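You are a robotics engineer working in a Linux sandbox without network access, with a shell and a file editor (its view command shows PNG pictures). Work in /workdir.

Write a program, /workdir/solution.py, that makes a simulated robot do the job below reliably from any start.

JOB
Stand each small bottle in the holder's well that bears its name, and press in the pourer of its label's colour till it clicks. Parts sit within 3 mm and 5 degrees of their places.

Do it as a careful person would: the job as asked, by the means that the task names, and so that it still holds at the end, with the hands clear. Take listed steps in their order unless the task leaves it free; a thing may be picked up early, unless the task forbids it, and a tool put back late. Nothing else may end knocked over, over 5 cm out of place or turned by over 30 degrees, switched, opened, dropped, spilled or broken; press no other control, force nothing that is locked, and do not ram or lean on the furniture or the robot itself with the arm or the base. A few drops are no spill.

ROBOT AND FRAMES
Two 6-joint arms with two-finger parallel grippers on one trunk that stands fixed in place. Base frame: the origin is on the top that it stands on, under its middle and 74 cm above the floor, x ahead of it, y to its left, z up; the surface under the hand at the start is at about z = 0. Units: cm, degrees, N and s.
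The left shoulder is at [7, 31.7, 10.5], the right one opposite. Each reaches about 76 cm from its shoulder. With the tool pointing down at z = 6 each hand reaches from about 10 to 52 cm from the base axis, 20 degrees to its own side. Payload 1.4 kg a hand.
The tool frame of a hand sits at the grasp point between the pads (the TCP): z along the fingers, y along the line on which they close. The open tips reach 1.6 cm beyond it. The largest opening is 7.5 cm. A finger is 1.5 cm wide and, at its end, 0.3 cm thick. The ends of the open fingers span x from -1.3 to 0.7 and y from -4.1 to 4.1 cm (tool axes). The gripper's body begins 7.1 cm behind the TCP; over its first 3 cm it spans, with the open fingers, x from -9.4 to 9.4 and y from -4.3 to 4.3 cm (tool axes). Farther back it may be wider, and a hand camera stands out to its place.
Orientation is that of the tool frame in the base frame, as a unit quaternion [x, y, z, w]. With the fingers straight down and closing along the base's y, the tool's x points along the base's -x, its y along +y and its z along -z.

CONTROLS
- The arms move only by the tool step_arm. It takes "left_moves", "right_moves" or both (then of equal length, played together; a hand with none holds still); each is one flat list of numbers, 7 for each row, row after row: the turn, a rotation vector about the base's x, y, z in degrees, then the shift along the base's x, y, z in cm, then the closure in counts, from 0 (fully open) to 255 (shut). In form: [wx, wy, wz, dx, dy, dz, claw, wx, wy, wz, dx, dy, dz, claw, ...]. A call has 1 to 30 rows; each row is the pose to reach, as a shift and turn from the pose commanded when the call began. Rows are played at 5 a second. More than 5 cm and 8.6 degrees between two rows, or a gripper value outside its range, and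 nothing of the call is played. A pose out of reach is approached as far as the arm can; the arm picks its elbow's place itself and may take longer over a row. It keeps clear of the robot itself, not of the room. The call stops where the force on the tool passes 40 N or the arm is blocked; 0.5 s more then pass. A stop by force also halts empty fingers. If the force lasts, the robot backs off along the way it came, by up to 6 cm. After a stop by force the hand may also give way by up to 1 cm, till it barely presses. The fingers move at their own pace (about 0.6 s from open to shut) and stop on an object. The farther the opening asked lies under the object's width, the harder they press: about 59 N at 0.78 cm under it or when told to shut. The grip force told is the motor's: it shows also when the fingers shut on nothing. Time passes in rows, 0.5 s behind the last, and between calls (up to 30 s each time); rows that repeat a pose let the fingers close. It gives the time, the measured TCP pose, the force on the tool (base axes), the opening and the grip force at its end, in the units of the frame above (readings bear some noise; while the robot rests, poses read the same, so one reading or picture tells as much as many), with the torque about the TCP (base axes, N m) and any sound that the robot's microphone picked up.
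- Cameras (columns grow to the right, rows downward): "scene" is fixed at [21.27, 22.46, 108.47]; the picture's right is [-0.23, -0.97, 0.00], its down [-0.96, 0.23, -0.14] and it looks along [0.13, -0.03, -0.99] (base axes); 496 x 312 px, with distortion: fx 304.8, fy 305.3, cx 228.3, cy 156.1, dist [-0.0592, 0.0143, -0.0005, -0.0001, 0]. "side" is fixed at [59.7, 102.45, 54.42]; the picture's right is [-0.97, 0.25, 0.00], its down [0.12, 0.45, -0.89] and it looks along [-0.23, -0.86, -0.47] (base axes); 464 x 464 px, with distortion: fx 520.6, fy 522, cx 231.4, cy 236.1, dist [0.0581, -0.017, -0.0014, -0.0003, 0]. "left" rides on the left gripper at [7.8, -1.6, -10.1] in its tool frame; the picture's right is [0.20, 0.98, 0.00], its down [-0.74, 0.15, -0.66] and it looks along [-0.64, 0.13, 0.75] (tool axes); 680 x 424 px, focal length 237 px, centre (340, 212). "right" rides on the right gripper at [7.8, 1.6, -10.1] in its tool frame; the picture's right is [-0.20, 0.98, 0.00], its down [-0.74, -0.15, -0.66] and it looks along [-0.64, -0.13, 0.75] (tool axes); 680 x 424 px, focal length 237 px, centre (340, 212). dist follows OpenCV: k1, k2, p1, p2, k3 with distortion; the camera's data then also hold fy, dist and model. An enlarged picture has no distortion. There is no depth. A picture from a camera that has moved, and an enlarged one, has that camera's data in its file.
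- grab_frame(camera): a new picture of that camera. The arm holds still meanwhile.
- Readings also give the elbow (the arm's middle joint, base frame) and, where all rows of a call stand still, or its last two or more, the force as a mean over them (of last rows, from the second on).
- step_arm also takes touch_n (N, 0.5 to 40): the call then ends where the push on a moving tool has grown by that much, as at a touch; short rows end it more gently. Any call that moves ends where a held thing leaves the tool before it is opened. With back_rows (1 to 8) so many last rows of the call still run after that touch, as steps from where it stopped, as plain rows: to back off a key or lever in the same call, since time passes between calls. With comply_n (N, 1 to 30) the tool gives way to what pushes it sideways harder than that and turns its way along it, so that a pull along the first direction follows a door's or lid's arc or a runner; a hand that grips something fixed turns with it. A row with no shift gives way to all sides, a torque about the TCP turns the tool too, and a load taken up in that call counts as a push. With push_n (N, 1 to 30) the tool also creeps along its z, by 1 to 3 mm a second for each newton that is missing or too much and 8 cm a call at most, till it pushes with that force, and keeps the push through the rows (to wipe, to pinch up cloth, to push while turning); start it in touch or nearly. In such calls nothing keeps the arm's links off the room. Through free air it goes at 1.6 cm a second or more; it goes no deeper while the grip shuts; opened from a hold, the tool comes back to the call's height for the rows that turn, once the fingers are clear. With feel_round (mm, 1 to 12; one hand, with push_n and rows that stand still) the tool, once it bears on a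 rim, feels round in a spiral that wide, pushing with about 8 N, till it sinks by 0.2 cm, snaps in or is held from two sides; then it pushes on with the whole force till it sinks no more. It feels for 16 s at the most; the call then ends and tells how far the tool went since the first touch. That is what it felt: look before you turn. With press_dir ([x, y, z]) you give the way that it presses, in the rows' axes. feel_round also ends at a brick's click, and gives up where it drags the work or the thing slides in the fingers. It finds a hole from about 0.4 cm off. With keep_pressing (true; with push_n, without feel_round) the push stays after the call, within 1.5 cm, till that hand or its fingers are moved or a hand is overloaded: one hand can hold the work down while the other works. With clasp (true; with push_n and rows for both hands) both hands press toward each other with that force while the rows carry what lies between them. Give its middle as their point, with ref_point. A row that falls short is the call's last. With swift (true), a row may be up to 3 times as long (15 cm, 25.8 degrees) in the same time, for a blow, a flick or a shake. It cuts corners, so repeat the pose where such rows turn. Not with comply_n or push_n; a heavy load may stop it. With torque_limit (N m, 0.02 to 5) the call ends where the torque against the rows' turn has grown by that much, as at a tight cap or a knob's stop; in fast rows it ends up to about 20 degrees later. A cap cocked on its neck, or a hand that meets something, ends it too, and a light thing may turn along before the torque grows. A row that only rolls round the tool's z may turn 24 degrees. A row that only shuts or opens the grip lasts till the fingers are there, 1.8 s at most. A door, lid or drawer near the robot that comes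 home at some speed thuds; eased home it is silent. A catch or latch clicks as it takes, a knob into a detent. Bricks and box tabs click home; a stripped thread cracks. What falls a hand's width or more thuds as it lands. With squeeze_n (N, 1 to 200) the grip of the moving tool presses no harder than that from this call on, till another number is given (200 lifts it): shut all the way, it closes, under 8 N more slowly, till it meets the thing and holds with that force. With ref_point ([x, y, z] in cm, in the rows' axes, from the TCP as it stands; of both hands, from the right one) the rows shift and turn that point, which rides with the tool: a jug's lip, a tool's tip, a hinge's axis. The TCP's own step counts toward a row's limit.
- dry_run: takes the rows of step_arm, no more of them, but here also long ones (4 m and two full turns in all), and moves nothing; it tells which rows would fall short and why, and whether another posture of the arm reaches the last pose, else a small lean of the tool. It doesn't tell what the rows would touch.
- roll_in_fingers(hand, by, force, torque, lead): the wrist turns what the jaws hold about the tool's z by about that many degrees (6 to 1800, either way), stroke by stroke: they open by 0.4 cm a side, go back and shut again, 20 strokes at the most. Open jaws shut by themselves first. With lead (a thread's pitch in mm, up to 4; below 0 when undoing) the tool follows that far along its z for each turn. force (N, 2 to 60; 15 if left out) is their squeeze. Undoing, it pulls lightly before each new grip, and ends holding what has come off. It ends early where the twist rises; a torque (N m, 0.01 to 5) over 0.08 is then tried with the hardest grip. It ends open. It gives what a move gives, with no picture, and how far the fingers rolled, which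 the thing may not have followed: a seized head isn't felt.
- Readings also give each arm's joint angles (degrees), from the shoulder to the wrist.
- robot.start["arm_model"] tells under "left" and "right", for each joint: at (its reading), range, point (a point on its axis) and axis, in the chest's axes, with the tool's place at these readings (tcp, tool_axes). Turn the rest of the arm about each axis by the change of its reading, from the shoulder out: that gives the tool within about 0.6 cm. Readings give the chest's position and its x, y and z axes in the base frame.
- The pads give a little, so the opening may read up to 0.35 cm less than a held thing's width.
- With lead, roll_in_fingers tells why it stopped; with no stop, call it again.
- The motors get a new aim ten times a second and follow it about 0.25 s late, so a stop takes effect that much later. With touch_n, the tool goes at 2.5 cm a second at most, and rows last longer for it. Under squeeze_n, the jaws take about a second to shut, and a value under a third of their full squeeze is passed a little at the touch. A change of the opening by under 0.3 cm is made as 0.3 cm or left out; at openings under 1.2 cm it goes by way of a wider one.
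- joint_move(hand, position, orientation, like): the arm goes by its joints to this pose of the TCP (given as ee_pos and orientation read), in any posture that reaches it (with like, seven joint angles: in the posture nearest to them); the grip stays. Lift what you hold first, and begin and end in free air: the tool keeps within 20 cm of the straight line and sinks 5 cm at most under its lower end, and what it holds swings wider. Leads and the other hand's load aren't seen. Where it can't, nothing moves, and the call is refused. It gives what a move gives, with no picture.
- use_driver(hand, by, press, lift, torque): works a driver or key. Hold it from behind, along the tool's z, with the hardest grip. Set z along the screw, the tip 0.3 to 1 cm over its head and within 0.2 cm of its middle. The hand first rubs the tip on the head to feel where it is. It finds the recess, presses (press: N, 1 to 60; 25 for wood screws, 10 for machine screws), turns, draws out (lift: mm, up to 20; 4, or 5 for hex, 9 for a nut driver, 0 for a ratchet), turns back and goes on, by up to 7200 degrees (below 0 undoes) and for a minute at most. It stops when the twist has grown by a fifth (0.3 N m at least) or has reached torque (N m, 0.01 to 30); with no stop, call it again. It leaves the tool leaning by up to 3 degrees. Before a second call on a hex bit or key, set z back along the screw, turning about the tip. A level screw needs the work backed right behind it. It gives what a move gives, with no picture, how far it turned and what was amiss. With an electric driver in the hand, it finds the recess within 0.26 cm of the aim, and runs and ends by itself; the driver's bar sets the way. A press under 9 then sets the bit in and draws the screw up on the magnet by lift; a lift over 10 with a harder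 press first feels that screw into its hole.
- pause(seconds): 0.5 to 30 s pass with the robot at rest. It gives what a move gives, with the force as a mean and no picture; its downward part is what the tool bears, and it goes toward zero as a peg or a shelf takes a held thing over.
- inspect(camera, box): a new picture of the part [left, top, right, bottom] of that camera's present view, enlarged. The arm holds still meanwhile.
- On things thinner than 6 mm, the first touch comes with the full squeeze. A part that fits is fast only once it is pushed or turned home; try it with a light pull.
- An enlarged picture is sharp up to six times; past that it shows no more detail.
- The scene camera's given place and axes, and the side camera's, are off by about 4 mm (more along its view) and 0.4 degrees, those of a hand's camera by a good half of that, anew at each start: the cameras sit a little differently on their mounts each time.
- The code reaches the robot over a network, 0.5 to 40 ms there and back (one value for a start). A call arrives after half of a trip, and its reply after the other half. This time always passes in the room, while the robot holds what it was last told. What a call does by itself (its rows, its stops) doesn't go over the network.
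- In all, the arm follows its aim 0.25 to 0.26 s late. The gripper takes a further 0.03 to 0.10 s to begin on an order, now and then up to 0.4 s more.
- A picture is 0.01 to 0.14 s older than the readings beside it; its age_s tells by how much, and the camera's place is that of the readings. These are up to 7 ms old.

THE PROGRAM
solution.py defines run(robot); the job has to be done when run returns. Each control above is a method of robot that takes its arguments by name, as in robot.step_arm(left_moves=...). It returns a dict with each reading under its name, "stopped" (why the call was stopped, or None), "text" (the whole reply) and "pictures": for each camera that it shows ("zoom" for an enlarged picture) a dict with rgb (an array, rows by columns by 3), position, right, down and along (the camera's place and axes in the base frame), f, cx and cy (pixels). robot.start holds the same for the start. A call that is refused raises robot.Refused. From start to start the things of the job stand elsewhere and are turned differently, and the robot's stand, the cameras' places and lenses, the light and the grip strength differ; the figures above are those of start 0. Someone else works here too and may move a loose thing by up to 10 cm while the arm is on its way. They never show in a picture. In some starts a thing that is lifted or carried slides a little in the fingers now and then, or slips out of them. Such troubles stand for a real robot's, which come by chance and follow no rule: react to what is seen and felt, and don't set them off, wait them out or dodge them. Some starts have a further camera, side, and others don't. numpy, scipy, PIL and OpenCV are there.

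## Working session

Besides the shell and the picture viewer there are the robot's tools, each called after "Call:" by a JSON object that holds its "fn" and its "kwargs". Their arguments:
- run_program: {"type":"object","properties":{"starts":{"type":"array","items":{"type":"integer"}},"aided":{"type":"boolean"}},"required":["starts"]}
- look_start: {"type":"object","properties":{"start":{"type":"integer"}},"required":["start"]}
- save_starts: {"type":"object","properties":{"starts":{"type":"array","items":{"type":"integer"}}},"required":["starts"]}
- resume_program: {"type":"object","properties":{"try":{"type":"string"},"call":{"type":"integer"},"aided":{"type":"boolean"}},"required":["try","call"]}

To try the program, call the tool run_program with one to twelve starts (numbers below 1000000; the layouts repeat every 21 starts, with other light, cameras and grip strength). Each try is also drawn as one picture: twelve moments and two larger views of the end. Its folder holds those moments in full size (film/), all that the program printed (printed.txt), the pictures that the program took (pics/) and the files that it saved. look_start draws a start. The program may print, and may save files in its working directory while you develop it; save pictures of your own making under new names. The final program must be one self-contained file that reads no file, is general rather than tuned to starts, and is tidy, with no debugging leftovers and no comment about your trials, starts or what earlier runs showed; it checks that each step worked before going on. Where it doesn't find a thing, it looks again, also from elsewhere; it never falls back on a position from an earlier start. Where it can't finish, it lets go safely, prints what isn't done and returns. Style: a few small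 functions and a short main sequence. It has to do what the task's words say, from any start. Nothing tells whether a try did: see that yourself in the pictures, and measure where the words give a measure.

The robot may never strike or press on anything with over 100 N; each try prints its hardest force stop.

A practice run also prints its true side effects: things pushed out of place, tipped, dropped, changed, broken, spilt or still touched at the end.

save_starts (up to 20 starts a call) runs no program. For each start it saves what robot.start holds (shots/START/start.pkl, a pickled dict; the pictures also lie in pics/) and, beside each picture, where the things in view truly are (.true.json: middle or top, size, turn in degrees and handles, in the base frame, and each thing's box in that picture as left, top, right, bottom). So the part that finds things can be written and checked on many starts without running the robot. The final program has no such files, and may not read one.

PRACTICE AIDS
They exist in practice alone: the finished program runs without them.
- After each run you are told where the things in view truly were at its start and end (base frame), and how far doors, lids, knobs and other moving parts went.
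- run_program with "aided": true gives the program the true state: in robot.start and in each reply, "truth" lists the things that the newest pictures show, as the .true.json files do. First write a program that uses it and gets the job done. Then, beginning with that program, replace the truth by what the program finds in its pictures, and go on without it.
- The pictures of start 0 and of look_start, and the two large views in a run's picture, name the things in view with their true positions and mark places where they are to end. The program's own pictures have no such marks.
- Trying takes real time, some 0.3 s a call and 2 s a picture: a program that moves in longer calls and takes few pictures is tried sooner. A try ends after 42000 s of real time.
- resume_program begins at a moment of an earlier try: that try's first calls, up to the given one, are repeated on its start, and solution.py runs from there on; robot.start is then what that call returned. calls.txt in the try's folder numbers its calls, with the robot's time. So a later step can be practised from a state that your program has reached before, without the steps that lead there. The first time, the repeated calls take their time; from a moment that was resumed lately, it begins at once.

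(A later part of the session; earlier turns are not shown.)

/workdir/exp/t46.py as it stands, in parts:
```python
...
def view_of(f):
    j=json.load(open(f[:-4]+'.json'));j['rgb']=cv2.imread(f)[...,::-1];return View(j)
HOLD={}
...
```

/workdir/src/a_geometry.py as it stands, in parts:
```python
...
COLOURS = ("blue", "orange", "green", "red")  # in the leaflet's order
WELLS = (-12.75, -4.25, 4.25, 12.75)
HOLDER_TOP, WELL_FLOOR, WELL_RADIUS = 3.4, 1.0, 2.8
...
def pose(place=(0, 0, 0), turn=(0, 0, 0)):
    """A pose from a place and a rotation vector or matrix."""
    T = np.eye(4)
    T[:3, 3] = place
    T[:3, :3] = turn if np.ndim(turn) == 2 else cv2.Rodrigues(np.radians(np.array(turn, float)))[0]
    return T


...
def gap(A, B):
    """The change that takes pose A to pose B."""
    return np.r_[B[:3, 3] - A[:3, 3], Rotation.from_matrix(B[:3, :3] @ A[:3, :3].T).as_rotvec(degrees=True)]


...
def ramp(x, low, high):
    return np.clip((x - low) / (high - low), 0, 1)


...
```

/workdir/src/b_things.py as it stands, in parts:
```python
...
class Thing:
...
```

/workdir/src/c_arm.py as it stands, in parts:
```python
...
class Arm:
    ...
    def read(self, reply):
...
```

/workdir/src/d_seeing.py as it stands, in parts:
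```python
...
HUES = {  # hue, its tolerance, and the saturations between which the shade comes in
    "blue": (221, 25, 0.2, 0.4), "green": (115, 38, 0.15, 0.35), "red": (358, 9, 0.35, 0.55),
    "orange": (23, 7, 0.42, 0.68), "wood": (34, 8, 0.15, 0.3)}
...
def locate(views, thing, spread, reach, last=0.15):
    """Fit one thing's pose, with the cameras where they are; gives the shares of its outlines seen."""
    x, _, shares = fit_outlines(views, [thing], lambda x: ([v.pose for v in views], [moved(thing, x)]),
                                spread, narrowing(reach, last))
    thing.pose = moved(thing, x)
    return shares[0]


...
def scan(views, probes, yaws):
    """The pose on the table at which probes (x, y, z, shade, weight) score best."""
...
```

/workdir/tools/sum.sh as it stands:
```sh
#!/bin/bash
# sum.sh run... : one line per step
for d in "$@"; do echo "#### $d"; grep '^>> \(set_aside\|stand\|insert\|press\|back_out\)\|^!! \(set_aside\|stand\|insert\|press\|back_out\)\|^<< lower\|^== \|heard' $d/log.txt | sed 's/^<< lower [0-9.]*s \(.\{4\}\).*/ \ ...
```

```bash
cd /workdir; cat exp/dev.py exp/trace.py; cat tools/offl.py; cat exp/t46.py; ls runs; cat tools/replay.py
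```

```text
# ---- dev helpers
import time, pickle, os
np.set_printoptions(precision=2,suppress=True,linewidth=170)
NAMES=dict(zip(('spiced','peach','basil','cacao'),COLOURS))
COUNT=[0]
def overlay(view,things,arm=None,k=1):
    im=cv2.resize((view.rgb[...,::-1]**.75*255).astype(np.uint8),None,fx=k,fy=k)
    for t in things:
        T=arm.tool()@t.pose if arm is not None and t is arm.load else t.pose
        for X,_,form,_ in outlines(t):
            L=apply(inv(view.pose)@T,X)
            if L[:,2].min()<1: continue
            h=view.pixels(L);A,B,_=borders(L,h,form);h=(h+.5)*k-.5
            for a,b in zip(h[A],h[B]):
                if np.abs(a).max()<5000 and np.abs(b).max()<5000:
                    for u in np.arange(0,1,6/max(norm(b-a),6)): cv2.circle(im,tuple(np.rint(a+u*(b-a)).astype(int)),0,(0,255,255),-1)
    return im
def dump(tag,views,things,arm=None):
    for i,v in enumerate(views):
        cv2.imwrite(f'd{COUNT[0]:03d}_{tag}_{i}.jpg',overlay(v,things,arm))
    COUNT[0]+=1
def true_things(reply):
    out={}
    for t in reply['truth']:
        n=t['name'].split()
        if n[-1]=='bottle': out['bottle',NAMES[n[0]]]=t
        elif n[-1]=='pourer': out['pourer',n[0]]=t
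        else: out[n[-1],None]=t
    return out
def tell(arm,tag):
    r=arm.reply
    extra={k:v for k,v in r.items() if not k.startswith(('left_','right_','chest')) and k not in('text','pictures','truth','t','stopped') and 'allow' not in k}
    print(f'{tag:14s} t={r["t"]} tool',arm.tool()[:3,3],'aim-q',arm.aim-arm.q,'F',arm.force,'open',arm.opening,extra or '')
class Counting:
    def __init__(s,r): s.r=r;s.n=0;s.pics=0;s.truth=None;s.seen=[];s.start=r.start;s.Refused=r.Refused;s.log=[]
    def __getattr__(s,k):
        f=getattr(s.r,k)
        def g(**kw):
            s.n+=1;s.pics+=k in('grab_frame','inspect');rep=f(**kw)
            if 'truth' in rep: s.truth=rep['truth'];s.seen=list({t['name']:t for t in s.seen+rep['truth']}.values())
            return rep
        return g
def save(bench,tag):
    r=bench.robot;bench.robot=bench.arm.robot=None;o=bench.overview;bench.overview=freeze([o])[0];rep=bench.arm.reply;bench.arm.reply={k:v for k,v in rep.items() if k!='pictures'}
    plain=lambda t:(t.kind,t.pose,t.colour)
    d=dict(arm={k:v for k,v in bench.arm.__dict__.items() if k!='load'},load=bench.arm.load and (bench.arm.load.kind,bench.arm.load.colour),fixed=[plain(t) for t in bench.fixed],loose={k:plain(t) for k,t in bench.loose.items()},
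       rest={k:v for k,v in bench.__dict__.items() if k not in('arm','fixed','loose','holder','top')})
    pickle.dump(d,open(f'state{r.n}.pkl','wb'));bench.robot=bench.arm.robot=r;bench.overview=o
    globals().get('log',print)('saved',r.n,tag)
def restore(robot,f):
    d=pickle.load(open(f,'rb')) if isinstance(f,str) else pickle.loads(f);b=Bench.__new__(Bench);b.__dict__.update(d['rest']);b.robot=robot
    v=View.__new__(View);v.__dict__.update(b.overview);v.rgb=v.rgb.astype(np.float32)/255;b.overview=v
    b.arm=Arm.__new__(Arm);b.arm.__dict__.update(d['arm']);b.arm.robot=robot
    if robot is None: b.arm.admits=lambda tool:True
    b.fixed=[Thing(*t) for t in d['fixed']];b.holder=[t for t in b.fixed if t.kind=='holder'][0];b.loose={k:Thing(*t) for k,t in d['loose'].items()};b.arm.load=d['load'] and b.loose[d['load']]
    return b
def freeze(views):
    return [dict(v.__dict__,rgb=(v.rgb*255+.5).astype(np.uint8),blurred={}) for v in views]
LOG=open('log.txt','w');LOOKS=open('looks.pkl','wb')
def log(*a): print(*a,file=LOG,flush=True)
_look=look
def look(arm,views,spreads,*a,**k):
    import sys;fr=sys._getframe(1);bench=fr.f_locals.get('bench')
    if len(views)>1:
        pickle.dump(dict(id=COUNT[0],by=fr.f_code.co_name,pics=arm.robot.pics,tool=arm.tool(),lens=arm.lens,q=arm.q,opening=arm.opening,views=[{k:v for k,v in w.__dict__.items() if k not in('rgb','blurred')} for w in views],
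           things=[(t.kind,t.pose,t.colour,spreads[t],t is arm.load) for t in spreads],args=a,truth=arm.robot.truth),LOOKS);LOOKS.flush()
    d0=arm.tool();p0={t:t.pose for t in spreads};sh,cov=_look(arm,views,spreads,*a,**k)
    log(f' look d{COUNT[0]:03d} hand',gap(d0,arm.tool()),*[f'| {t.kind[0]}{t.colour[0] if t.kind in("bottle","pourer") else ""} {sh[t].max(0)[:3] if t.kind!="holder" else sh[t].sum().round(1)} {gap(p0[t],t.pose) if spreads[t] is not None and spreads[t][3]>.15 else ""}' for t in spreads])
    if len(views)>1: dump('look',views[-1:],list(spreads),arm)
    else: COUNT[0]+=1
    return sh,cov
_play=Arm.play
def play(arm,aims,**k):
    try: _play(arm,aims,**k)
    finally:
        r=arm.reply;extra={k:v for k,v in r.items() if not k.startswith(('left_','right_','chest')) and k not in('text','pictures','truth','t') and v and 'allow' not in k}
        log(f'{arm.robot.n} t={r["t"]} n{len(aims)} held',arm.held()[:3,3],'aim-q',arm.aim-arm.q,'F',arm.force,'op',arm.opening,extra or '')
Arm.play=play
def traced(f,keep=False):
    def g(*a,**k):
        t=time.time();log('>>',f.__name__,*[x for x in a if isinstance(x,Thing)])
        if keep: save(a[0],f.__name__)
        try: r=f(*a,**k)
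        except Setback as e: log('!!',f.__name__,e);raise
        log('<<',f.__name__,f'{time.time()-t:.1f}s',r if np.isscalar(r) else (r.width,r.cost) if isinstance(r,Grip) else '');return r
    g.__name__=f.__name__
    return g
for n_ in ('reach_for','take','bring','line_up','lower','feed','let_go','calibrate'): globals()[n_]=traced(globals()[n_])
for n_ in ('set_aside','stand','insert','press','back_out'): globals()[n_]=traced(globals()[n_],True)
_tour=Bench.tour
def tour(b,shift):
    vs=_tour(b,shift)
    pickle.dump(dict(id=COUNT[0],by='tour',pics=b.robot.pics,views=[{k:v for k,v in w.__dict__.items() if k not in('rgb','blurred')} for w in vs],fixed=[(t.kind,t.pose,t.colour) for t in b.fixed],base=b.arm.base,truth=b.robot.seen),LOOKS);LOOKS.flush();b.robot.seen=[]
    return vs
Bench.tour=tour
_survey=Bench.survey
def survey(b,*a):
    t=time.time();_survey(b,*a);log(f'== survey {time.time()-t:.0f}s',*[f'| {x} {x.middle().round(1)} {tilt(x.pose):.0f}' for x in b.loose.values()])
Bench.survey=survey
_run=run
def run(robot):
    t=time.time();robot=Counting(robot)
    try:
        if 'STATE' in globals():
            b=restore(robot,STATE);robot.n=RESUME;globals().get('resumed',work)(b)
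        else: _run(robot)
    except Exception as e:
        import traceback;log(traceback.format_exc());print('CRASH',repr(e))
    finally: log(f'== end {time.time()-t:.0f}s {robot.n} calls')
import glob,pickle,json
from tools.util import *
def load_src(g,*extra):
    for f in sorted(glob.glob('/workdir/src/*.py'))+['/workdir/exp/dev.py',*extra]: exec(compile(open(f).read(),f,'exec'),g)
def thaw(g,ds):
    out=[]
    for d in ds:
        v=g['View'].__new__(g['View']);v.__dict__.update(d);v.rgb=d['rgb'].astype(np.float32)/255;v.blurred={};out.append(v)
    return out
def load_survey(g,f):
    d=pickle.load(open(f,'rb'));vs=thaw(g,d['views']);th=[g['Thing'](*t) for t in d['things']]
    sc=[v for v in vs if v.pose[2,3]>80];h=g['Thing']('holder',th[0].pose,th[0].colour);g['locate'](sc,h,(1,1,1,.01,.01,.01),.6,.15)
    for v in sc: v.pose[:3,3]-=h.pose[:3,3]-th[0].pose[:3,3]
    s=int(f.split('start')[-1].split('/')[0]);s=28 if s%21==7 else s%21
    T=g['true_things']({'truth':[x for f in glob.glob(f'shots/{s}/pics/*.true.json') for x in json.load(open(f))['things']]})
    return d,vs,th,T
def crops(g,vs,x,r=6,n=160,extra=()):
    out=[]
    for v in vs:
        p=g['apply'](x.pose,(0,0,4));L=g['apply'](np.linalg.inv(v.pose),p);uv=v.project(p)
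        if L[2]<3 or not v.holds(uv): continue
        k=n/2/(r*v.f[0]/L[2]);M=np.array([[k,0,n/2-k*uv[0]],[0,k,n/2-k*uv[1]]])
        im=cv2.warpAffine((v.rgb[...,::-1]**.75*255).astype(np.uint8),M,(n,n),flags=cv2.INTER_CUBIC)
        for X,*_ in g['outlines'](x)+list(extra):
            h=cv2.convexHull((v.project(g['apply'](x.pose,X))@M[:,:2].T+M[:,2]).astype(np.float32))[:,0]
            for a,b in zip(h,np.roll(h,-1,0)):
                for u in np.arange(0,1,5/max(np.linalg.norm(b-a),5)): cv2.circle(im,tuple(np.rint(a+u*(b-a)).astype(int)),0,(0,255,255),-1)
        if x.kind=='pourer':
            for u in v.project(g['apply'](x.pose,g['SPOUT']))@M[:,:2].T+M[:,2]: cv2.circle(im,tuple(np.rint(u).astype(int)),1,(255,0,255),-1)
        out.append(im)
    return out
from tools.offl import *
load_src(globals());G=globals()
def view_of(f):
    j=json.load(open(f[:-4]+'.json'));j['rgb']=cv2.imread(f)[...,::-1];return View(j)
HOLD={}
scenes=[]
for run in sorted(glob.glob('runs/03*')):
    s=int(run.split('start')[1]);st=sorted(glob.glob(run+'/state*.pkl'))
    if st: HOLD[s%21]=restore(None,st[0]).holder.pose
    f=[x for x in sorted(glob.glob(run+'/pics/*_scene.png')) if '000_' not in x]
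    if f: scenes.append((s,f[0]))
scenes+=[(int(d.split('/')[1]),d+'/pics/000_scene.png') for d in sorted(glob.glob('shots/*'))]
031_start45
031_start48
031_start50
031_start52
031_start53
032_start42
032_start43
032_start49
032_start54
032_start55
032_start56
032_start57
032_start58
032_start59
032_start60
032_start61
033_start56
033_start57
033_start63
033_start65
033_start66
033_start68
033_start69
033_start71
033_start73
033_start77
033_start78
033_start79
import pickle,glob,os,cv2,numpy as np
def records(run):
    f=open(run+'/looks.pkl','rb');pics=[p for p in sorted(glob.glob(run+'/pics/*.png'),key=lambda s:int(os.path.basename(s).split('_')[0])) if not os.path.basename(p).startswith('000_')];out=[]
    while True:
        try: r=pickle.load(f)
        except EOFError: break
        r['files']=pics[r['pics']-len(r['views']):r['pics']];r['run']=run;out.append(r)
    return out
def build(g,r):
    vs=[]
    for d,f in zip(r['views'],r['files']):
        v=g['View'].__new__(g['View']);v.__dict__.update(d);v.rgb=cv2.imread(f)[...,::-1].astype(np.float32)/255;v.blurred={};vs.append(v)
    class A:
        lens=r['lens'];drift=np.eye(4);load=None;opening=r['opening']
        def tool(s): return r['tool']@s.drift
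        def held(s): return s.tool()@s.load.pose if s.load else s.tool()
    a=A();sp={}
    for k,p,c,s,l in r['things']:
        t=g['Thing'](k,p.copy(),c);sp[t]=s
        if l: a.load=t
    return a,vs,sp
def centre(g,a,t):
    return g['apply'](a.held() if t is a.load else t.pose,(0,0,4.0 if t.kind=='pourer' else 5.9))
```

```bash
cd /workdir; tools/sum.sh runs/033_*
```

```text
#### runs/033_start56
 [survey 70s] | set_aside orangeP !!the orangeP is not where it was | back_out [survey 36s] | set_aside orangeP !!the orangeP has moved | back_out [survey 32s] | set_aside orangeP 0.99 | set_aside greenP 0.82 | set_aside redP 1.00 | stand blueB 3.11 | stand orangeB 2.91 | stand greenB 3.01 | stand redB 2.95 | insert blueP 2.16 | press blueP 'snap' | insert orangeP 2.21 | press orangeP 'snap' | insert greenP 2.15 | press greenP 'snap' | insert redP 2.35 | press redP 'snap'== end 879s 681 calls
#### runs/033_start57
 [survey 85s] | set_aside blueP 0.90 | set_aside redP 0.82 | stand blueB 2.92 | stand orangeB 2.90 | stand greenB 3.03 | stand redB 2.95 | insert blueP 2.19 | press blueP 'snap' | insert orangeP 0.42 2.16 | press orangeP 'snap' | insert greenP 2.24 | press greenP 'snap' | insert redP 2.32 | press redP 'snap'== end 723s 644 calls
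#### runs/033_start63
 [survey 84s] | set_aside blueP 1.10 | set_aside orangeP 1.04 !!the orangeP is not where it was | back_out [survey 34s] | set_aside greenP 1.12 | set_aside redP 1.17 | stand blueB 2.94 | stand orangeB 2.97 | stand greenB 2.93 | stand redB 2.92 | insert blueP 2.27 | press blueP 'snap' | insert orangeP 2.31 | press orangeP 'snap' | insert greenP 2.39 | press greenP 'snap' | insert redP 2.43 | press redP 'snap'== end 766s 614 calls
#### runs/033_start65
 [survey 81s] | set_aside greenP 0.41 | set_aside redP 1.09 | stand blueB 2.90 | stand orangeB 3.04 | stand greenB 2.96 | stand redB 2.91 | insert blueP 2.19 | press blueP 'snap' | insert orangeP 2.29 | press orangeP 'snap' | insert greenP 2.33 | press greenP 'snap' | insert redP 2.26 | press redP 'snap'== end 723s 631 calls
#### runs/033_start66
== end 18s 17 calls
#### runs/033_start68
 [survey 82s] | set_aside greenP !!the greenP is not where it was | back_out [survey 40s] | set_aside redP 0.90 | stand blueB !!the arm was stopped: stopped in row 8 (right hand): the held thing left the tool; the commanded pose is now | back_out [survey 63s] | stand blueB !!the blueB is not where it was | back_out [survey 66s] | stand blueB !!the blueB is not where it was | back_out [survey 68s] | stand blueB !!the blueB is not where it was | back_out [survey 80s] | stand blueB !!the blueB is not where it was | back_out [survey 76s] | set_aside orangeB 0.44 | stand orangeB 2.96 | stand greenB 2.90 | stand redB 2.97 | set_aside greenP 0.95 | set_aside orangeP 0.85 | insert orangeP 2.32 | press orangeP 'snap' | insert greenP 2.24 | set_aside blueP 0.88 | press greenP 'snap' | insert redP 2.34 | press redP 'snap'== end 1140s 773 calls
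#### runs/033_start69
 [survey 77s] | set_aside orangeP !!there is no way to reach the orangeP | set_aside redP 0.99 | set_aside orangeP !!there is no way to reach the orangeP | stand blueB 3.03 | set_aside orangeP 1.16 | stand orangeB 2.90 | stand greenB 2.92 | stand redB 2.90 | insert blueP 2.18 | press blueP 'snap' | insert orangeP 2.26 | press orangeP 'snap' | insert greenP 2.30 | press greenP 'snap' | insert redP 2.32 | press redP 'snap'== end 718s 625 calls
#### runs/033_start71
 [survey 76s] | set_aside blueP !!there is no way to reach the blueP | set_aside orangeP 0.93 | set_aside blueP 1.02 | set_aside greenP 1.06 | set_aside redP 0.91 | stand blueB 0.87 0.84 2.94 | stand orangeB 2.90 | stand greenB 2.98 | stand redB 2.85 | insert blueP 0.47 0.41 2.12 | press blueP 'snap' | insert orangeP 0.67 2.20 | press orangeP 'snap' | insert greenP 2.19 | press greenP 'snap' | insert redP 2.32 | press redP 'snap'== end 932s 863 calls
#### runs/033_start73
 [survey 81s] | set_aside blueP 0.80 | set_aside orangeP 0.98 | set_aside greenP 1.05 | stand blueB 2.68 | stand orangeB 3.07 | stand greenB !!the arm was stopped: stopped in row 9 (right hand): the held thing left the tool; the commanded pose is now | back_out [survey 25s] | stand greenB 3.10 | stand redB 2.92 | insert blueP 2.16 | press blueP 'snap' | insert orangeP 2.17 | press orangeP 'snap' | insert greenP 2.21 | press greenP 'snap' | insert redP 2.28 | press redP 'snap'== end 800s 625 calls
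#### runs/033_start77
 [survey 83s] | set_aside orangeP !!the orangeP is not where it was | back_out [survey 38s] | set_aside orangeP !!there is no way to reach the orangeP | set_aside greenP 0.88 | set_aside orangeP !!there is no way to reach the orangeP | set_aside redP 0.80 | set_aside orangeP !!there is no way to reach the orangeP | stand blueB 2.79 | set_aside orangeP !!there is no way to reach the orangeP | stand orangeB 2.92 | set_aside orangeP !!there is no way to reach the orangeP | stand greenB 2.90 | set_aside orangeP !!there is no way to reach the orangeP | stand redB 3.06 | set_aside orangeP !!there is no way to reach the orangeP | insert blueP 2.32 | set_aside orangeP !!there is no way to reach the orangeP | press blueP 'snap' | set_aside orangeP !!there is no way to reach the orangeP | insert orangeP !!there is no way to reach the orangeP | insert greenP 2.15 | set_aside orangeP !!there is no way to reach the orangeP | insert orangeP !!there is no way to reach the orangeP | press greenP 'snap' | set_aside orangeP !!there is no way to reach the orangeP | insert orangeP !!there is no way to reach the orangeP | insert redP 2.30 | set_aside orangeP !!there is no way to reach the orangeP | insert orangeP !!there is no way to reach the orangeP | press redP 'snap' | set_aside orangeP !!there is no way to reach the orangeP | insert orangeP !!there is no way to reach the orangeP== end 750s 527 calls
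#### runs/033_start78
 [survey 82s] | set_aside blueP 0.43 | set_aside redP 1.07 | stand blueB 2.88 | stand orangeB 2.93 | stand greenB 3.04 | stand redB 3.31 | insert blueP 2.17 | press blueP 'snap' | insert orangeP 2.11 | press orangeP 'snap' | insert greenP 2.23 | press greenP 'snap' | insert redP 2.36 | press redP 'snap'== end 692s 634 calls
#### runs/033_start79
 [survey 86s] | set_aside blueP 1.01 | set_aside redP 0.96 | stand blueB 2.92 | stand orangeB 2.91 | stand greenB 2.91 | stand redB 2.82 | insert blueP 2.15 | press blueP 'snap' | insert orangeP 2.21 | press orangeP 'snap' | insert greenP !!the fingers missed the greenP | back_out [survey 23s] | insert greenP 2.36 | press greenP 'snap' | insert redP 2.33 | press redP 'snap'== end 822s 869 calls
```

```bash
cd /workdir; ls runs/033_start66/pics; python3 tools/mont.py v/m.jpg 2 1.5 runs/033_start66/pics/000_scene.png $(ls runs/033_start66/pics/*_scene.png | sed -n 2p) runs/033_start66/pics/000_right.png runs/033_start66/pics/000_left.png; cat tools/mont.py; cat runs/033_start66/printed.txt
```

```text
000_left.json
000_left.png
000_right.json
000_right.png
000_scene.json
000_scene.png
000_side.json
000_side.png
006_scene.json
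006_scene.png
007_zoom.json
007_zoom.png
008_zoom.json
008_zoom.png
012_scene.json
012_scene.png
013_zoom.json
013_zoom.png
014_zoom.json
014_zoom.png
018_scene.json
018_scene.png
019_zoom.json
019_zoom.png
020_zoom.json
020_zoom.png
import sys,cv2,numpy as np
def mont(files,out,cols,scale=1.0,labels=None):
    ims=[cv2.imread(f) if isinstance(f,str) else f for f in files]
    ims=[cv2.resize(i,None,fx=scale,fy=scale,interpolation=cv2.INTER_CUBIC if scale>1 else cv2.INTER_AREA) for i in ims]
    H=max(i.shape[0] for i in ims);W=max(i.shape[1] for i in ims)
    rows=(len(ims)+cols-1)//cols
    M=np.zeros((rows*H,cols*W,3),np.uint8)
    for k,i in enumerate(ims):
        r,c=divmod(k,cols);M[r*H:r*H+i.shape[0],c*W:c*W+i.shape[1]]=i
        t=labels[k] if labels else (files[k] if isinstance(files[k],str) else str(k))
        cv2.putText(M,t[-34:],(c*W+3,r*H+14),0,0.45,(0,255,255),1)
    cv2.imwrite(out,M)
if __name__=='__main__':
    mont(sys.argv[4:],sys.argv[1],int(sys.argv[2]),float(sys.argv[3]))
Stopped: the holder with its four names was not found.
Not done: the blue bottle is not in its well.
Not done: the blue pourer has not clicked into its bottle.
Not done: the orange bottle is not in its well.
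Not done: the orange pourer has not clicked into its bottle.
Not done: the green bottle is not in its well.
Not done: the green pourer has not clicked into its bottle.
Not done: the red bottle is not in its well.
Not done: the red pourer has not clicked into its bottle.
```

View /workdir/v/m.jpg

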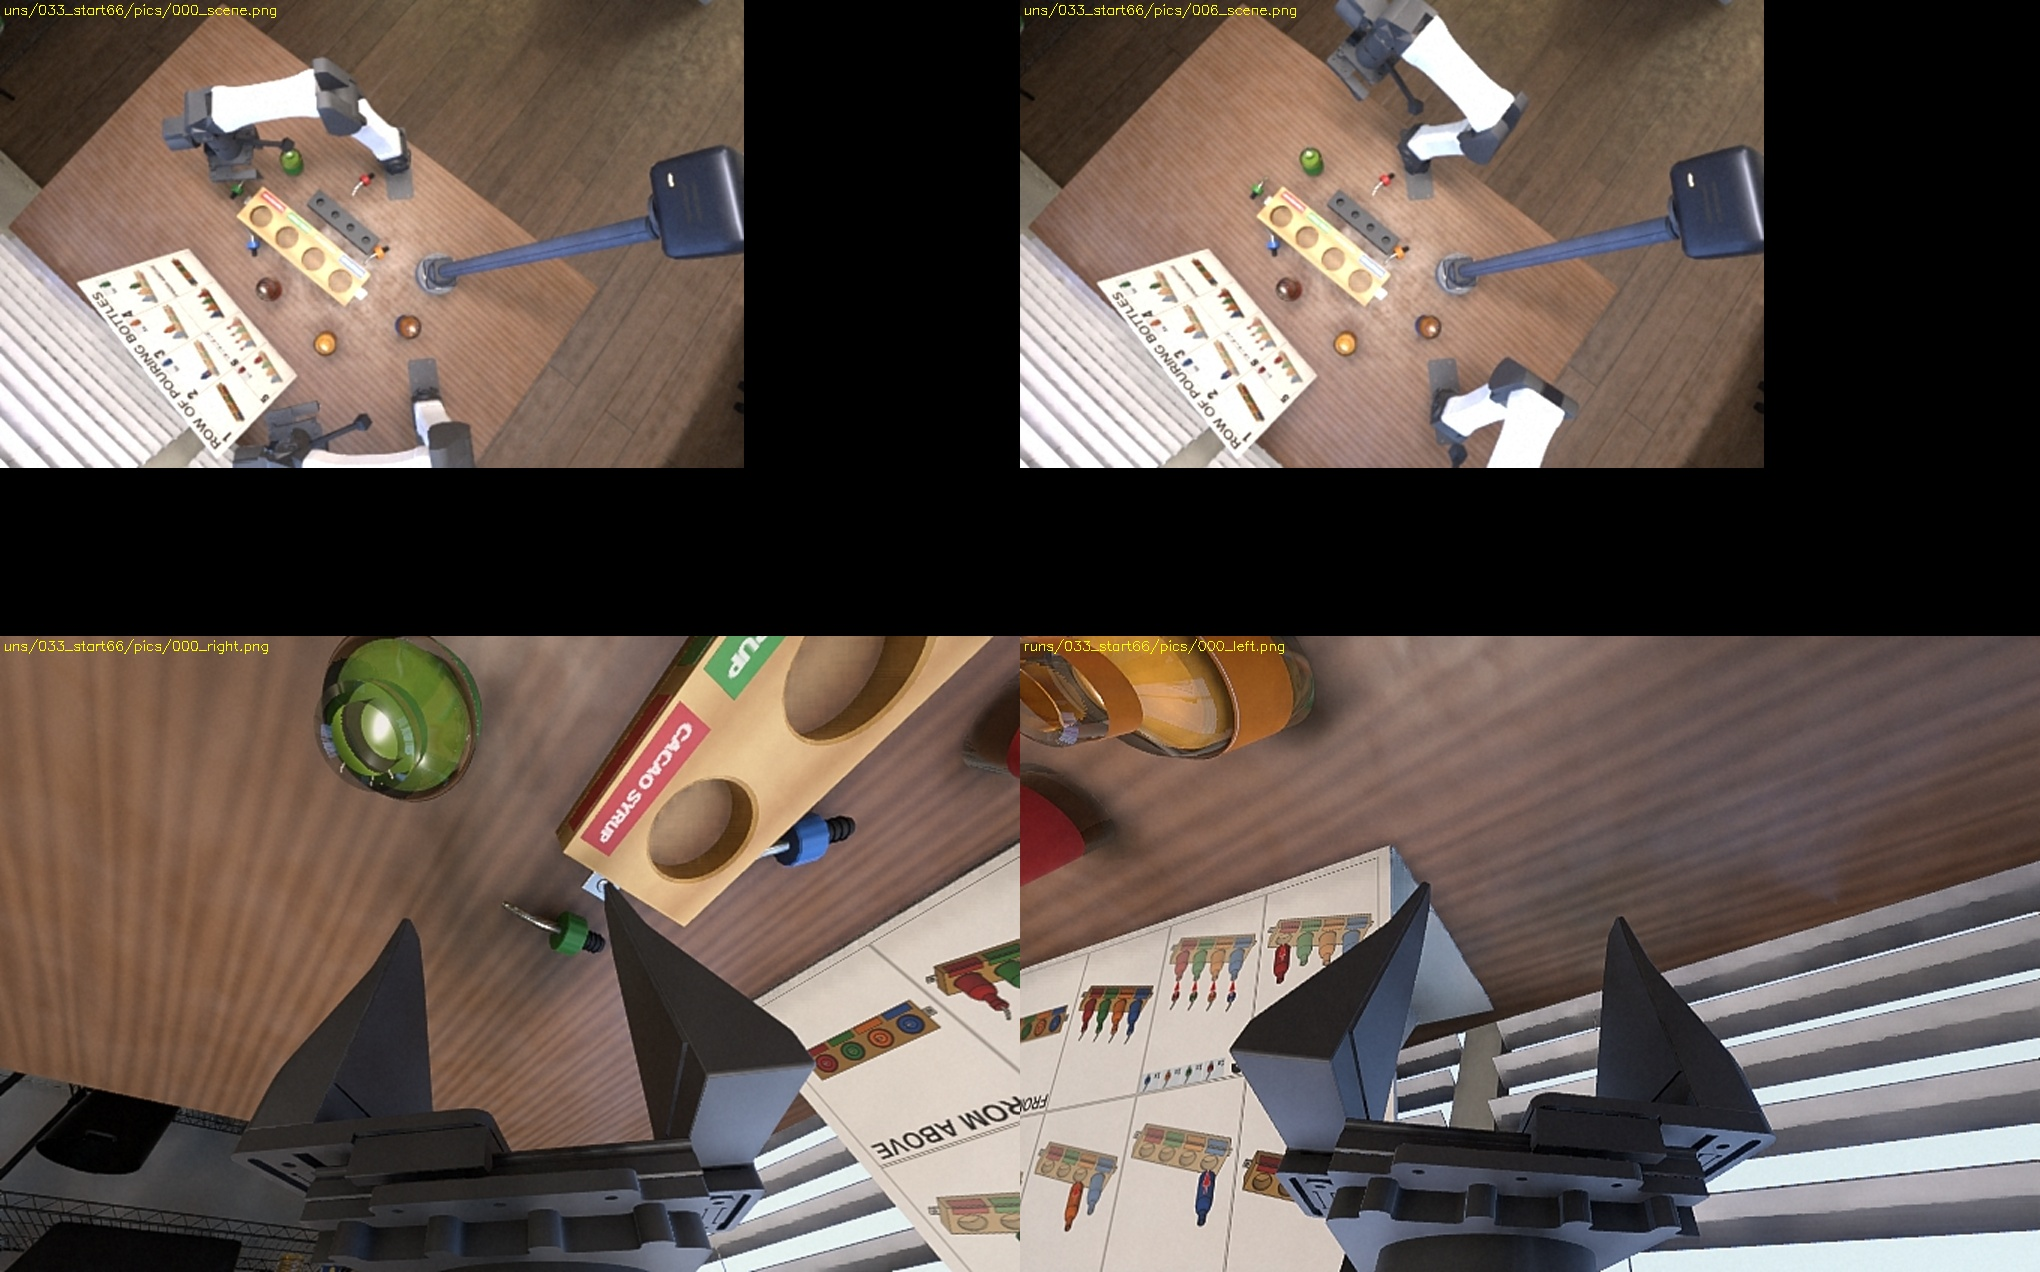

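```bash
cd /workdir; cat > exp/t47.py <<'EOF'
exec(open('exp/t46.py').read())
print(sorted(HOLD),len(scenes))
import json
# true holder poses from the shots
def truth(s):
    for f in glob.glob(f'shots/{s%21}/pics/*.true.json')+glob.glob(f'shots/{s%21+21}/pics/*.true.json'):
        for t in json.load(open(f))['things']:
            if 'holder' in t['name']: return t
print(truth(3))
HUES['wood']=(37,11,0.15,0.3)
def fh(views,wl,ww,wo,wh):
    probes = [(x + dx, -4.65, HOLDER_TOP, colour, wl) for x, colour in zip(WELLS, COLOURS) for dx in (-3, 0, 3)]
    probes += [(x, y, HOLDER_TOP, "wood", ww) for x in (-16.5, -8.5, 0, 8.5, 16.5) for y in (-2, 0.5, 3)]
    probes += [(x, 0, HOLDER_TOP, colour, -wl) for x, colour in zip(WELLS, COLOURS) if colour != "orange"]
    probes += [(x, y, HOLDER_TOP, "wood", -wo) for x in (-16.5, -8.5, 0, 8.5, 16.5) for y in (-8, 6)]
    probes += [(x, 0, HOLDER_TOP, "wood", -wh) for x in WELLS]
    return scan(views, probes, range(-180, 1, 3))
for w in ((1,.3,0,0),(1,.6,.6,.5),(1,1,1,1),(.5,1,1,1)):
    bad=[]
    for s,f in scenes:
        if s%21 not in HOLD and s!=66: continue
        T=fh([view_of(f)],*w)
        if s%21 not in HOLD: print(s,T[:3,3],np.degrees(np.arctan2(T[1,0],T[0,0])));continue
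        g=gap(T,HOLD[s%21])
        if norm(g[:2])>2.5 or abs(g[5])>6: bad.append((s,'000' in f,g[[0,1,5]].round(1).tolist()))
    print(w,len(bad),bad)
EOF
python3 - < exp/t47.py
```

```text
[0, 1, 2, 3, 5, 6, 7, 8, 10, 11, 12, 13, 14, 15, 16, 17, 18, 19] 64
None
(1, 0.3, 0, 0) 18 [(56, False, [15.0, -9.6, 20.9]), (56, False, [3.0, -0.6, -3.1]), (66, False, [-4.5, 17.9, 39.2]), (11, True, [6.1, -12.5, 107.5]), (12, True, [1.2, 0.5, -9.1]), (14, True, [-16.0, -14.6, 68.9]), (15, True, [16.4, -4.7, -29.9]), (19, True, [-1.1, -18.8, -0.2]), (2, True, [1.2, 2.3, 2.8]), (23, True, [1.2, 2.3, 5.8]), (27, True, [38.8, -56.3, 5.7]), (29, True, [13.8, -9.6, -8.9]), (32, True, [6.1, -12.5, 107.5]), (33, True, [-0.8, -1.5, -9.1]), (35, True, [14.0, 26.4, 131.9]), (36, True, [21.4, -5.7, -41.9]), (37, True, [-2.6, -3.2, -6.0]), (6, True, [20.8, 21.7, 125.7])]
(1, 0.6, 0.6, 0.5) 10 [(56, False, [12.0, -12.6, 5.9]), (12, True, [7.2, -5.5, -9.1]), (14, True, [14.0, -10.6, -9.1]), (2, True, [1.2, 2.3, 2.8]), (23, True, [1.2, 2.3, 5.8]), (29, True, [12.8, -10.6, -2.9]), (35, True, [12.0, -13.6, -0.1]), (37, True, [-2.6, -3.2, -6.0]), (5, True, [-0.7, -2.3, -6.2]), (6, True, [8.8, -3.3, -30.3])]
(1, 1, 1, 1) 8 [(56, False, [21.0, -12.6, -33.1]), (12, True, [7.2, -5.5, -9.1]), (14, True, [4.0, -8.6, -45.1]), (2, True, [1.2, 2.3, 2.8]), (23, True, [1.2, 2.3, 5.8]), (29, True, [12.8, -10.6, -2.9]), (35, True, [12.0, -13.6, -0.1]), (37, True, [-2.6, -3.2, -6.0])]
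(0.5, 1, 1, 1) 12 [(12, True, [7.2, -5.5, -9.1]), (14, True, [4.0, -8.6, -45.1]), (15, True, [11.4, -11.7, 0.1]), (2, True, [1.2, 2.3, 2.8]), (23, True, [1.2, 2.3, 5.8]), (27, True, [6.8, -5.3, -0.3]), (29, True, [12.8, -10.6, -2.9]), (32, True, [-0.9, -1.5, -6.5]), (33, True, [5.2, -5.5, -0.1]), (34, True, [3.8, -5.8, 3.1]), (35, True, [12.0, -13.6, -0.1]), (37, True, [-1.6, -2.2, -0.0])]
```

```bash
cd /workdir; cat > exp/t48.py <<'EOF'
exec(open('exp/t46.py').read())
HUES['wood']=(37,11,0.15,0.3)
def fh(views,wl,ww,wo,wh):
    probes = [(x + dx, -4.65, HOLDER_TOP, colour, wl) for x, colour in zip(WELLS, COLOURS) for dx in (-3, 0, 3)]
    probes += [(x, y, HOLDER_TOP, "wood", ww) for x in (-16.5, -8.5, 0, 8.5, 16.5) for y in (-2, 0.5, 3)]
    probes += [(x, 0, HOLDER_TOP, colour, -wl) for x, colour in zip(WELLS, COLOURS) if colour != "orange"]
    probes += [(x, y, HOLDER_TOP, "wood", -wo) for x in (-16.5, -8.5, 0, 8.5, 16.5) for y in (-8, 6)]
    probes += [(x, 0, HOLDER_TOP, "wood", -wh) for x in WELLS]
    return scan(views, probes, range(-180, 1, 3))
sc=[(s,f) for s,f in scenes if '033_' in f]
ref={}
for s,f in sc: ref[s]=fh([view_of(f)],1,1,1,1)
for gain in ((1,1,1),(1.3,1.3,1.3),(1.6,1.6,1.6),(.5,.5,.5),(1.1,1,.85),(.88,1,1.15),(1,1.07,1),(1,.93,1)):
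  for w in ((1,.3,0,0),(1,1,1,1),(1,1,1.5,1),(.5,1,1.5,1),(0,1,1.5,1)):
    bad=[]
    for s,f in sc:
        v=view_of(f);v.rgb=np.clip(v.rgb*np.float32(gain),0,1)
        g=gap(fh([v],*w),ref[s])
        if norm(g[:2])>2.5 or abs(g[5])>6: bad.append(s)
    print(gain,w,bad)
for s,f in sc:
    z=sorted(glob.glob(os.path.dirname(f)+'/*_zoom.png'))[:2] if (os:=__import__('os')) else 0
    vs=[view_of(x) for x in z]
    for off in (0,8.5):
        h=Thing('holder',ref[s]@pose((off,0,0)),COLOURS)
        locate(vs, h, (2, 2, 1, 0.01, 0.01, 4), 1.5, 0.3)
        sh=locate(vs, h, (2, 2, 1, 0.01, 0.01, 4), 0.3, 0.12).max(0).reshape(4,3).T
        print(s,off,*sh,h.pose[2,3].round(2))
EOF
sed -i '1a import os' exp/t48.py; python3 - < exp/t48.py
```

```text
(1, 1, 1) (1, 0.3, 0, 0) [66]
(1, 1, 1) (1, 1, 1, 1) []
(1, 1, 1) (1, 1, 1.5, 1) []
(1, 1, 1) (0.5, 1, 1.5, 1) [66]
(1, 1, 1) (0, 1, 1.5, 1) [66]
(1.3, 1.3, 1.3) (1, 0.3, 0, 0) [56, 57, 66, 69, 71, 77]
(1.3, 1.3, 1.3) (1, 1, 1, 1) [56, 57, 66, 68, 69, 71, 77, 78]
(1.3, 1.3, 1.3) (1, 1, 1.5, 1) [56, 57, 66, 68, 69, 71, 77, 78]
(1.3, 1.3, 1.3) (0.5, 1, 1.5, 1) [56, 57, 66, 68, 69, 71, 77, 78]
(1.3, 1.3, 1.3) (0, 1, 1.5, 1) [56, 57, 66, 68, 69, 71, 77, 78]
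(1.6, 1.6, 1.6) (1, 0.3, 0, 0) [56, 57, 63, 65, 66, 68, 69, 71, 77, 78, 79]
(1.6, 1.6, 1.6) (1, 1, 1, 1) [56, 57, 63, 65, 66, 68, 69, 71, 73, 77, 78, 79]
(1.6, 1.6, 1.6) (1, 1, 1.5, 1) [56, 57, 63, 65, 66, 68, 69, 71, 73, 77, 78, 79]
(1.6, 1.6, 1.6) (0.5, 1, 1.5, 1) [56, 57, 63, 65, 66, 68, 69, 71, 73, 77, 78, 79]
(1.6, 1.6, 1.6) (0, 1, 1.5, 1) [56, 57, 63, 65, 66, 68, 69, 71, 73, 77, 78, 79]
(0.5, 0.5, 0.5) (1, 0.3, 0, 0) [66]
(0.5, 0.5, 0.5) (1, 1, 1, 1) []
(0.5, 0.5, 0.5) (1, 1, 1.5, 1) []
(0.5, 0.5, 0.5) (0.5, 1, 1.5, 1) []
(0.5, 0.5, 0.5) (0, 1, 1.5, 1) [66]
(1.1, 1, 0.85) (1, 0.3, 0, 0) [63, 66, 69]
(1.1, 1, 0.85) (1, 1, 1, 1) [66]
(1.1, 1, 0.85) (1, 1, 1.5, 1) [57, 66]
(1.1, 1, 0.85) (0.5, 1, 1.5, 1) [57, 63, 66]
(1.1, 1, 0.85) (0, 1, 1.5, 1) [57, 63, 66]
(0.88, 1, 1.15) (1, 0.3, 0, 0) [56, 66, 71]
(0.88, 1, 1.15) (1, 1, 1, 1) [56, 57, 66, 69, 71]
(0.88, 1, 1.15) (1, 1, 1.5, 1) [56, 57, 66, 69, 71]
(0.88, 1, 1.15) (0.5, 1, 1.5, 1) [56, 57, 66, 68, 69, 71]
(0.88, 1, 1.15) (0, 1, 1.5, 1) [56, 57, 66, 68, 69, 71, 77]
(1, 1.07, 1) (1, 0.3, 0, 0) [66]
(1, 1.07, 1) (1, 1, 1, 1) [66, 71]
(1, 1.07, 1) (1, 1, 1.5, 1) [66, 71]
(1, 1.07, 1) (0.5, 1, 1.5, 1) [63, 66, 69, 71]
(1, 1.07, 1) (0, 1, 1.5, 1) [57, 63, 66, 68, 69, 71]
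(1, 0.93, 1) (1, 0.3, 0, 0) [56, 66]
(1, 0.93, 1) (1, 1, 1, 1) [56, 66]
(1, 0.93, 1) (1, 1, 1.5, 1) [56, 66]
(1, 0.93, 1) (0.5, 1, 1.5, 1) [56, 66]
(1, 0.93, 1) (0, 1, 1.5, 1) [56, 66]
56 0 [0.99 1.   1.   0.99] [0.72 0.63 0.53 0.74] [0.99 0.99 1.   0.99] 0.25
56 8.5 [0. 0. 0. 0.] [0.63 0.53 0.47 0.07] [0.97 1.   1.   0.  ] 0.44
57 0 [1.   0.99 1.   1.  ] [0.74 0.53 0.54 0.73] [0.88 0.97 0.98 0.97] 0.16
57 8.5 [0. 0. 0. 0.] [0.57 0.54 0.47 0.05] [0.97 0.98 0.97 0.  ] 0.58
63 0 [0.95 0.97 1.   1.  ] [0.74 0.57 0.55 0.73] [0.78 0.84 0.86 0.91] 0.13
63 8.5 [0. 0. 0. 0.] [0.58 0.55 0.46 0.05] [0.84 0.87 0.91 0.  ] 0.12
65 0 [0.99 1.   1.   0.98] [0.7  0.45 0.45 0.73] [0.93 1.   0.97 0.95] -0.44
65 8.5 [0. 0. 0. 0.] [0.47 0.45 0.45 0.06] [1.   0.97 0.94 0.  ] -0.46
66 0 [0.   0.   0.49 0.44] [0.   0.38 0.34 0.29] [0.   0.07 0.06 0.08] 0.85
66 8.5 [0. 0. 0. 0.] [0.42 0.41 0.29 0.07] [0.07 0.06 0.09 0.02] 1.2
68 0 [1.   0.99 1.   1.  ] [0.75 0.61 0.55 0.74] [0.96 0.98 1.   0.97] -0.25
68 8.5 [0. 0. 0. 0.] [0.61 0.55 0.47 0.05] [0.98 1.   0.99 0.  ] -0.22
69 0 [0.98 0.92 1.   1.  ] [0.75 0.59 0.57 0.74] [0.94 1.   1.   1.  ] 0.21
69 8.5 [0. 0. 0. 0.] [0.59 0.57 0.47 0.05] [1.   1.   0.94 0.  ] 0.59
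71 0 [1.   0.86 1.   0.99] [0.74 0.53 0.61 0.74] [0.83 0.91 0.95 0.98] 0.76
71 8.5 [0. 0. 0. 0.] [0.64 0.61 0.47 0.04] [0.93 0.98 0.98 0.  ] 1.03
73 0 [1.   0.99 1.   0.99] [0.74 0.58 0.56 0.73] [0.86 0.96 0.71 0.97] -0.19
73 8.5 [0. 0. 0. 0.] [0.59 0.56 0.46 0.05] [0.96 0.78 0.99 0.  ] -0.15
77 0 [1. 1. 1. 1.] [0.73 0.47 0.47 0.75] [0.96 0.99 1.   1.  ] 0.31
77 8.5 [0. 0. 0. 0.] [0.49 0.47 0.47 0.08] [0.99 1.   1.   0.  ] 0.58
78 0 [1.   0.99 1.   1.  ] [0.73 0.6  0.56 0.73] [0.86 0.94 0.97 0.99] 0.57
78 8.5 [0. 0. 0. 0.] [0.6  0.56 0.47 0.03] [0.94 0.97 1.   0.  ] 0.74
79 0 [1.   1.   1.   0.99] [0.73 0.49 0.48 0.75] [0.91 0.92 0.94 0.99] 0.01
79 8.5 [0. 0. 0. 0.] [0.49 0.48 0.47 0.09] [0.92 0.94 0.97 0.  ] -0.06
```

```bash
cd /workdir; cat > exp/t49.py <<'EOF'
exec(open('exp/t46.py').read())
import os
HUES['wood']=(37,11,0.15,0.3)
_l=likeness
def likeness(rgb,shade):
    r,g,b=cv2.split(rgb)
    if shade=='y1': return ramp(np.minimum(r,g)-b,0,.3)
    if shade=='y2': return g*ramp(np.minimum(r,g)-b,0,.2)*1.3
    if shade=='y3': return g*1.5
    if shade=='y4': return 1.5*np.minimum(r,g)+1.5*np.clip(np.minimum(r,g)-b,0,1)
    if shade=='y5': return 3*np.minimum(r,g)-1.5*b
    return _l(rgb,shade)
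def fh(views,sh,wl,ww,wo,wh):
    probes = [(x + dx, -4.65, HOLDER_TOP, colour, wl) for x, colour in zip(WELLS, COLOURS) for dx in (-3, 0, 3)]
    probes += [(x, y, HOLDER_TOP, sh, ww) for x in (-16.5, -8.5, 0, 8.5, 16.5) for y in (-2, 0.5, 3)]
    probes += [(x, 0, HOLDER_TOP, colour, -wl) for x, colour in zip(WELLS, COLOURS) if colour != "orange"]
    probes += [(x, y, HOLDER_TOP, sh, -wo) for x in (-16.5, -8.5, 0, 8.5, 16.5) for y in (-8, 6)]
    probes += [(x, 0, HOLDER_TOP, sh, -wh) for x in WELLS]
    return scan(views, probes, range(-180, 1, 3))
sc=[(s,f) for s,f in scenes if '033_' in f]
ref={}
for s,f in sc: ref[s]=fh([view_of(f)],'wood',1,1,1,1)
for w in [(sh,wl,1,1.1,1) for sh in('y1','y2','y3','y4','y5') for wl in (1,.4)]:
  out=[]
  for gain in ((1,1,1),(1.3,1.3,1.3),(1.6,1.6,1.6),(.5,.5,.5),(1.1,1,.85),(.88,1,1.15),(1,1.07,1),(1,.93,1)):
    bad=[]
    for s,f in sc:
        v=view_of(f);v.rgb=np.clip(v.rgb*np.float32(gain),0,1)
        g=gap(fh([v],*w),ref[s])
        if norm(g[:2])>2.5 or abs(g[5])>6: bad.append(s)
    out.append(bad)
  print(w,*out)
EOF
python3 - < exp/t49.py
```

```text
('y1', 1, 1, 1.1, 1) [66] [66] [56, 57, 66, 68, 69, 71, 77, 78] [66] [66] [56, 66] [66] [56, 66]
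('y1', 0.4, 1, 1.1, 1) [66] [66] [56, 57, 66, 68, 69, 71, 77, 78] [66] [66] [66] [66] [66]
('y2', 1, 1, 1.1, 1) [66] [66] [56, 57, 66, 68, 69, 71, 77, 78] [66] [66] [56, 66] [66] [56, 66]
('y2', 0.4, 1, 1.1, 1) [66] [66] [56, 57, 66, 68, 69, 71, 77, 78] [66] [66] [66] [66] [66]
('y3', 1, 1, 1.1, 1) [66, 78] [66, 69, 71, 78] [57, 63, 66, 69, 71, 78] [66, 71] [66] [56, 66] [66] [66, 78]
('y3', 0.4, 1, 1.1, 1) [65, 66, 68, 71, 73, 78] [66, 69, 71, 73, 78] [56, 57, 63, 66, 68, 69, 71, 78] [66, 78] [63, 65, 66, 68, 71, 73, 78] [63, 66, 68, 73, 78] [66, 73, 78] [65, 66, 68, 71, 73, 78]
('y4', 1, 1, 1.1, 1) [66] [66] [57, 66, 69, 71, 78] [66] [66] [66] [66] [66]
('y4', 0.4, 1, 1.1, 1) [66] [66] [57, 66, 69, 71, 78] [66] [66] [66] [66] [66]
('y5', 1, 1, 1.1, 1) [66] [66] [57, 66, 69, 71, 78] [66] [66] [66] [66] [66]
('y5', 0.4, 1, 1.1, 1) [66] [66] [57, 66, 69, 71, 78] [66] [66] [66] [66] [66]
```

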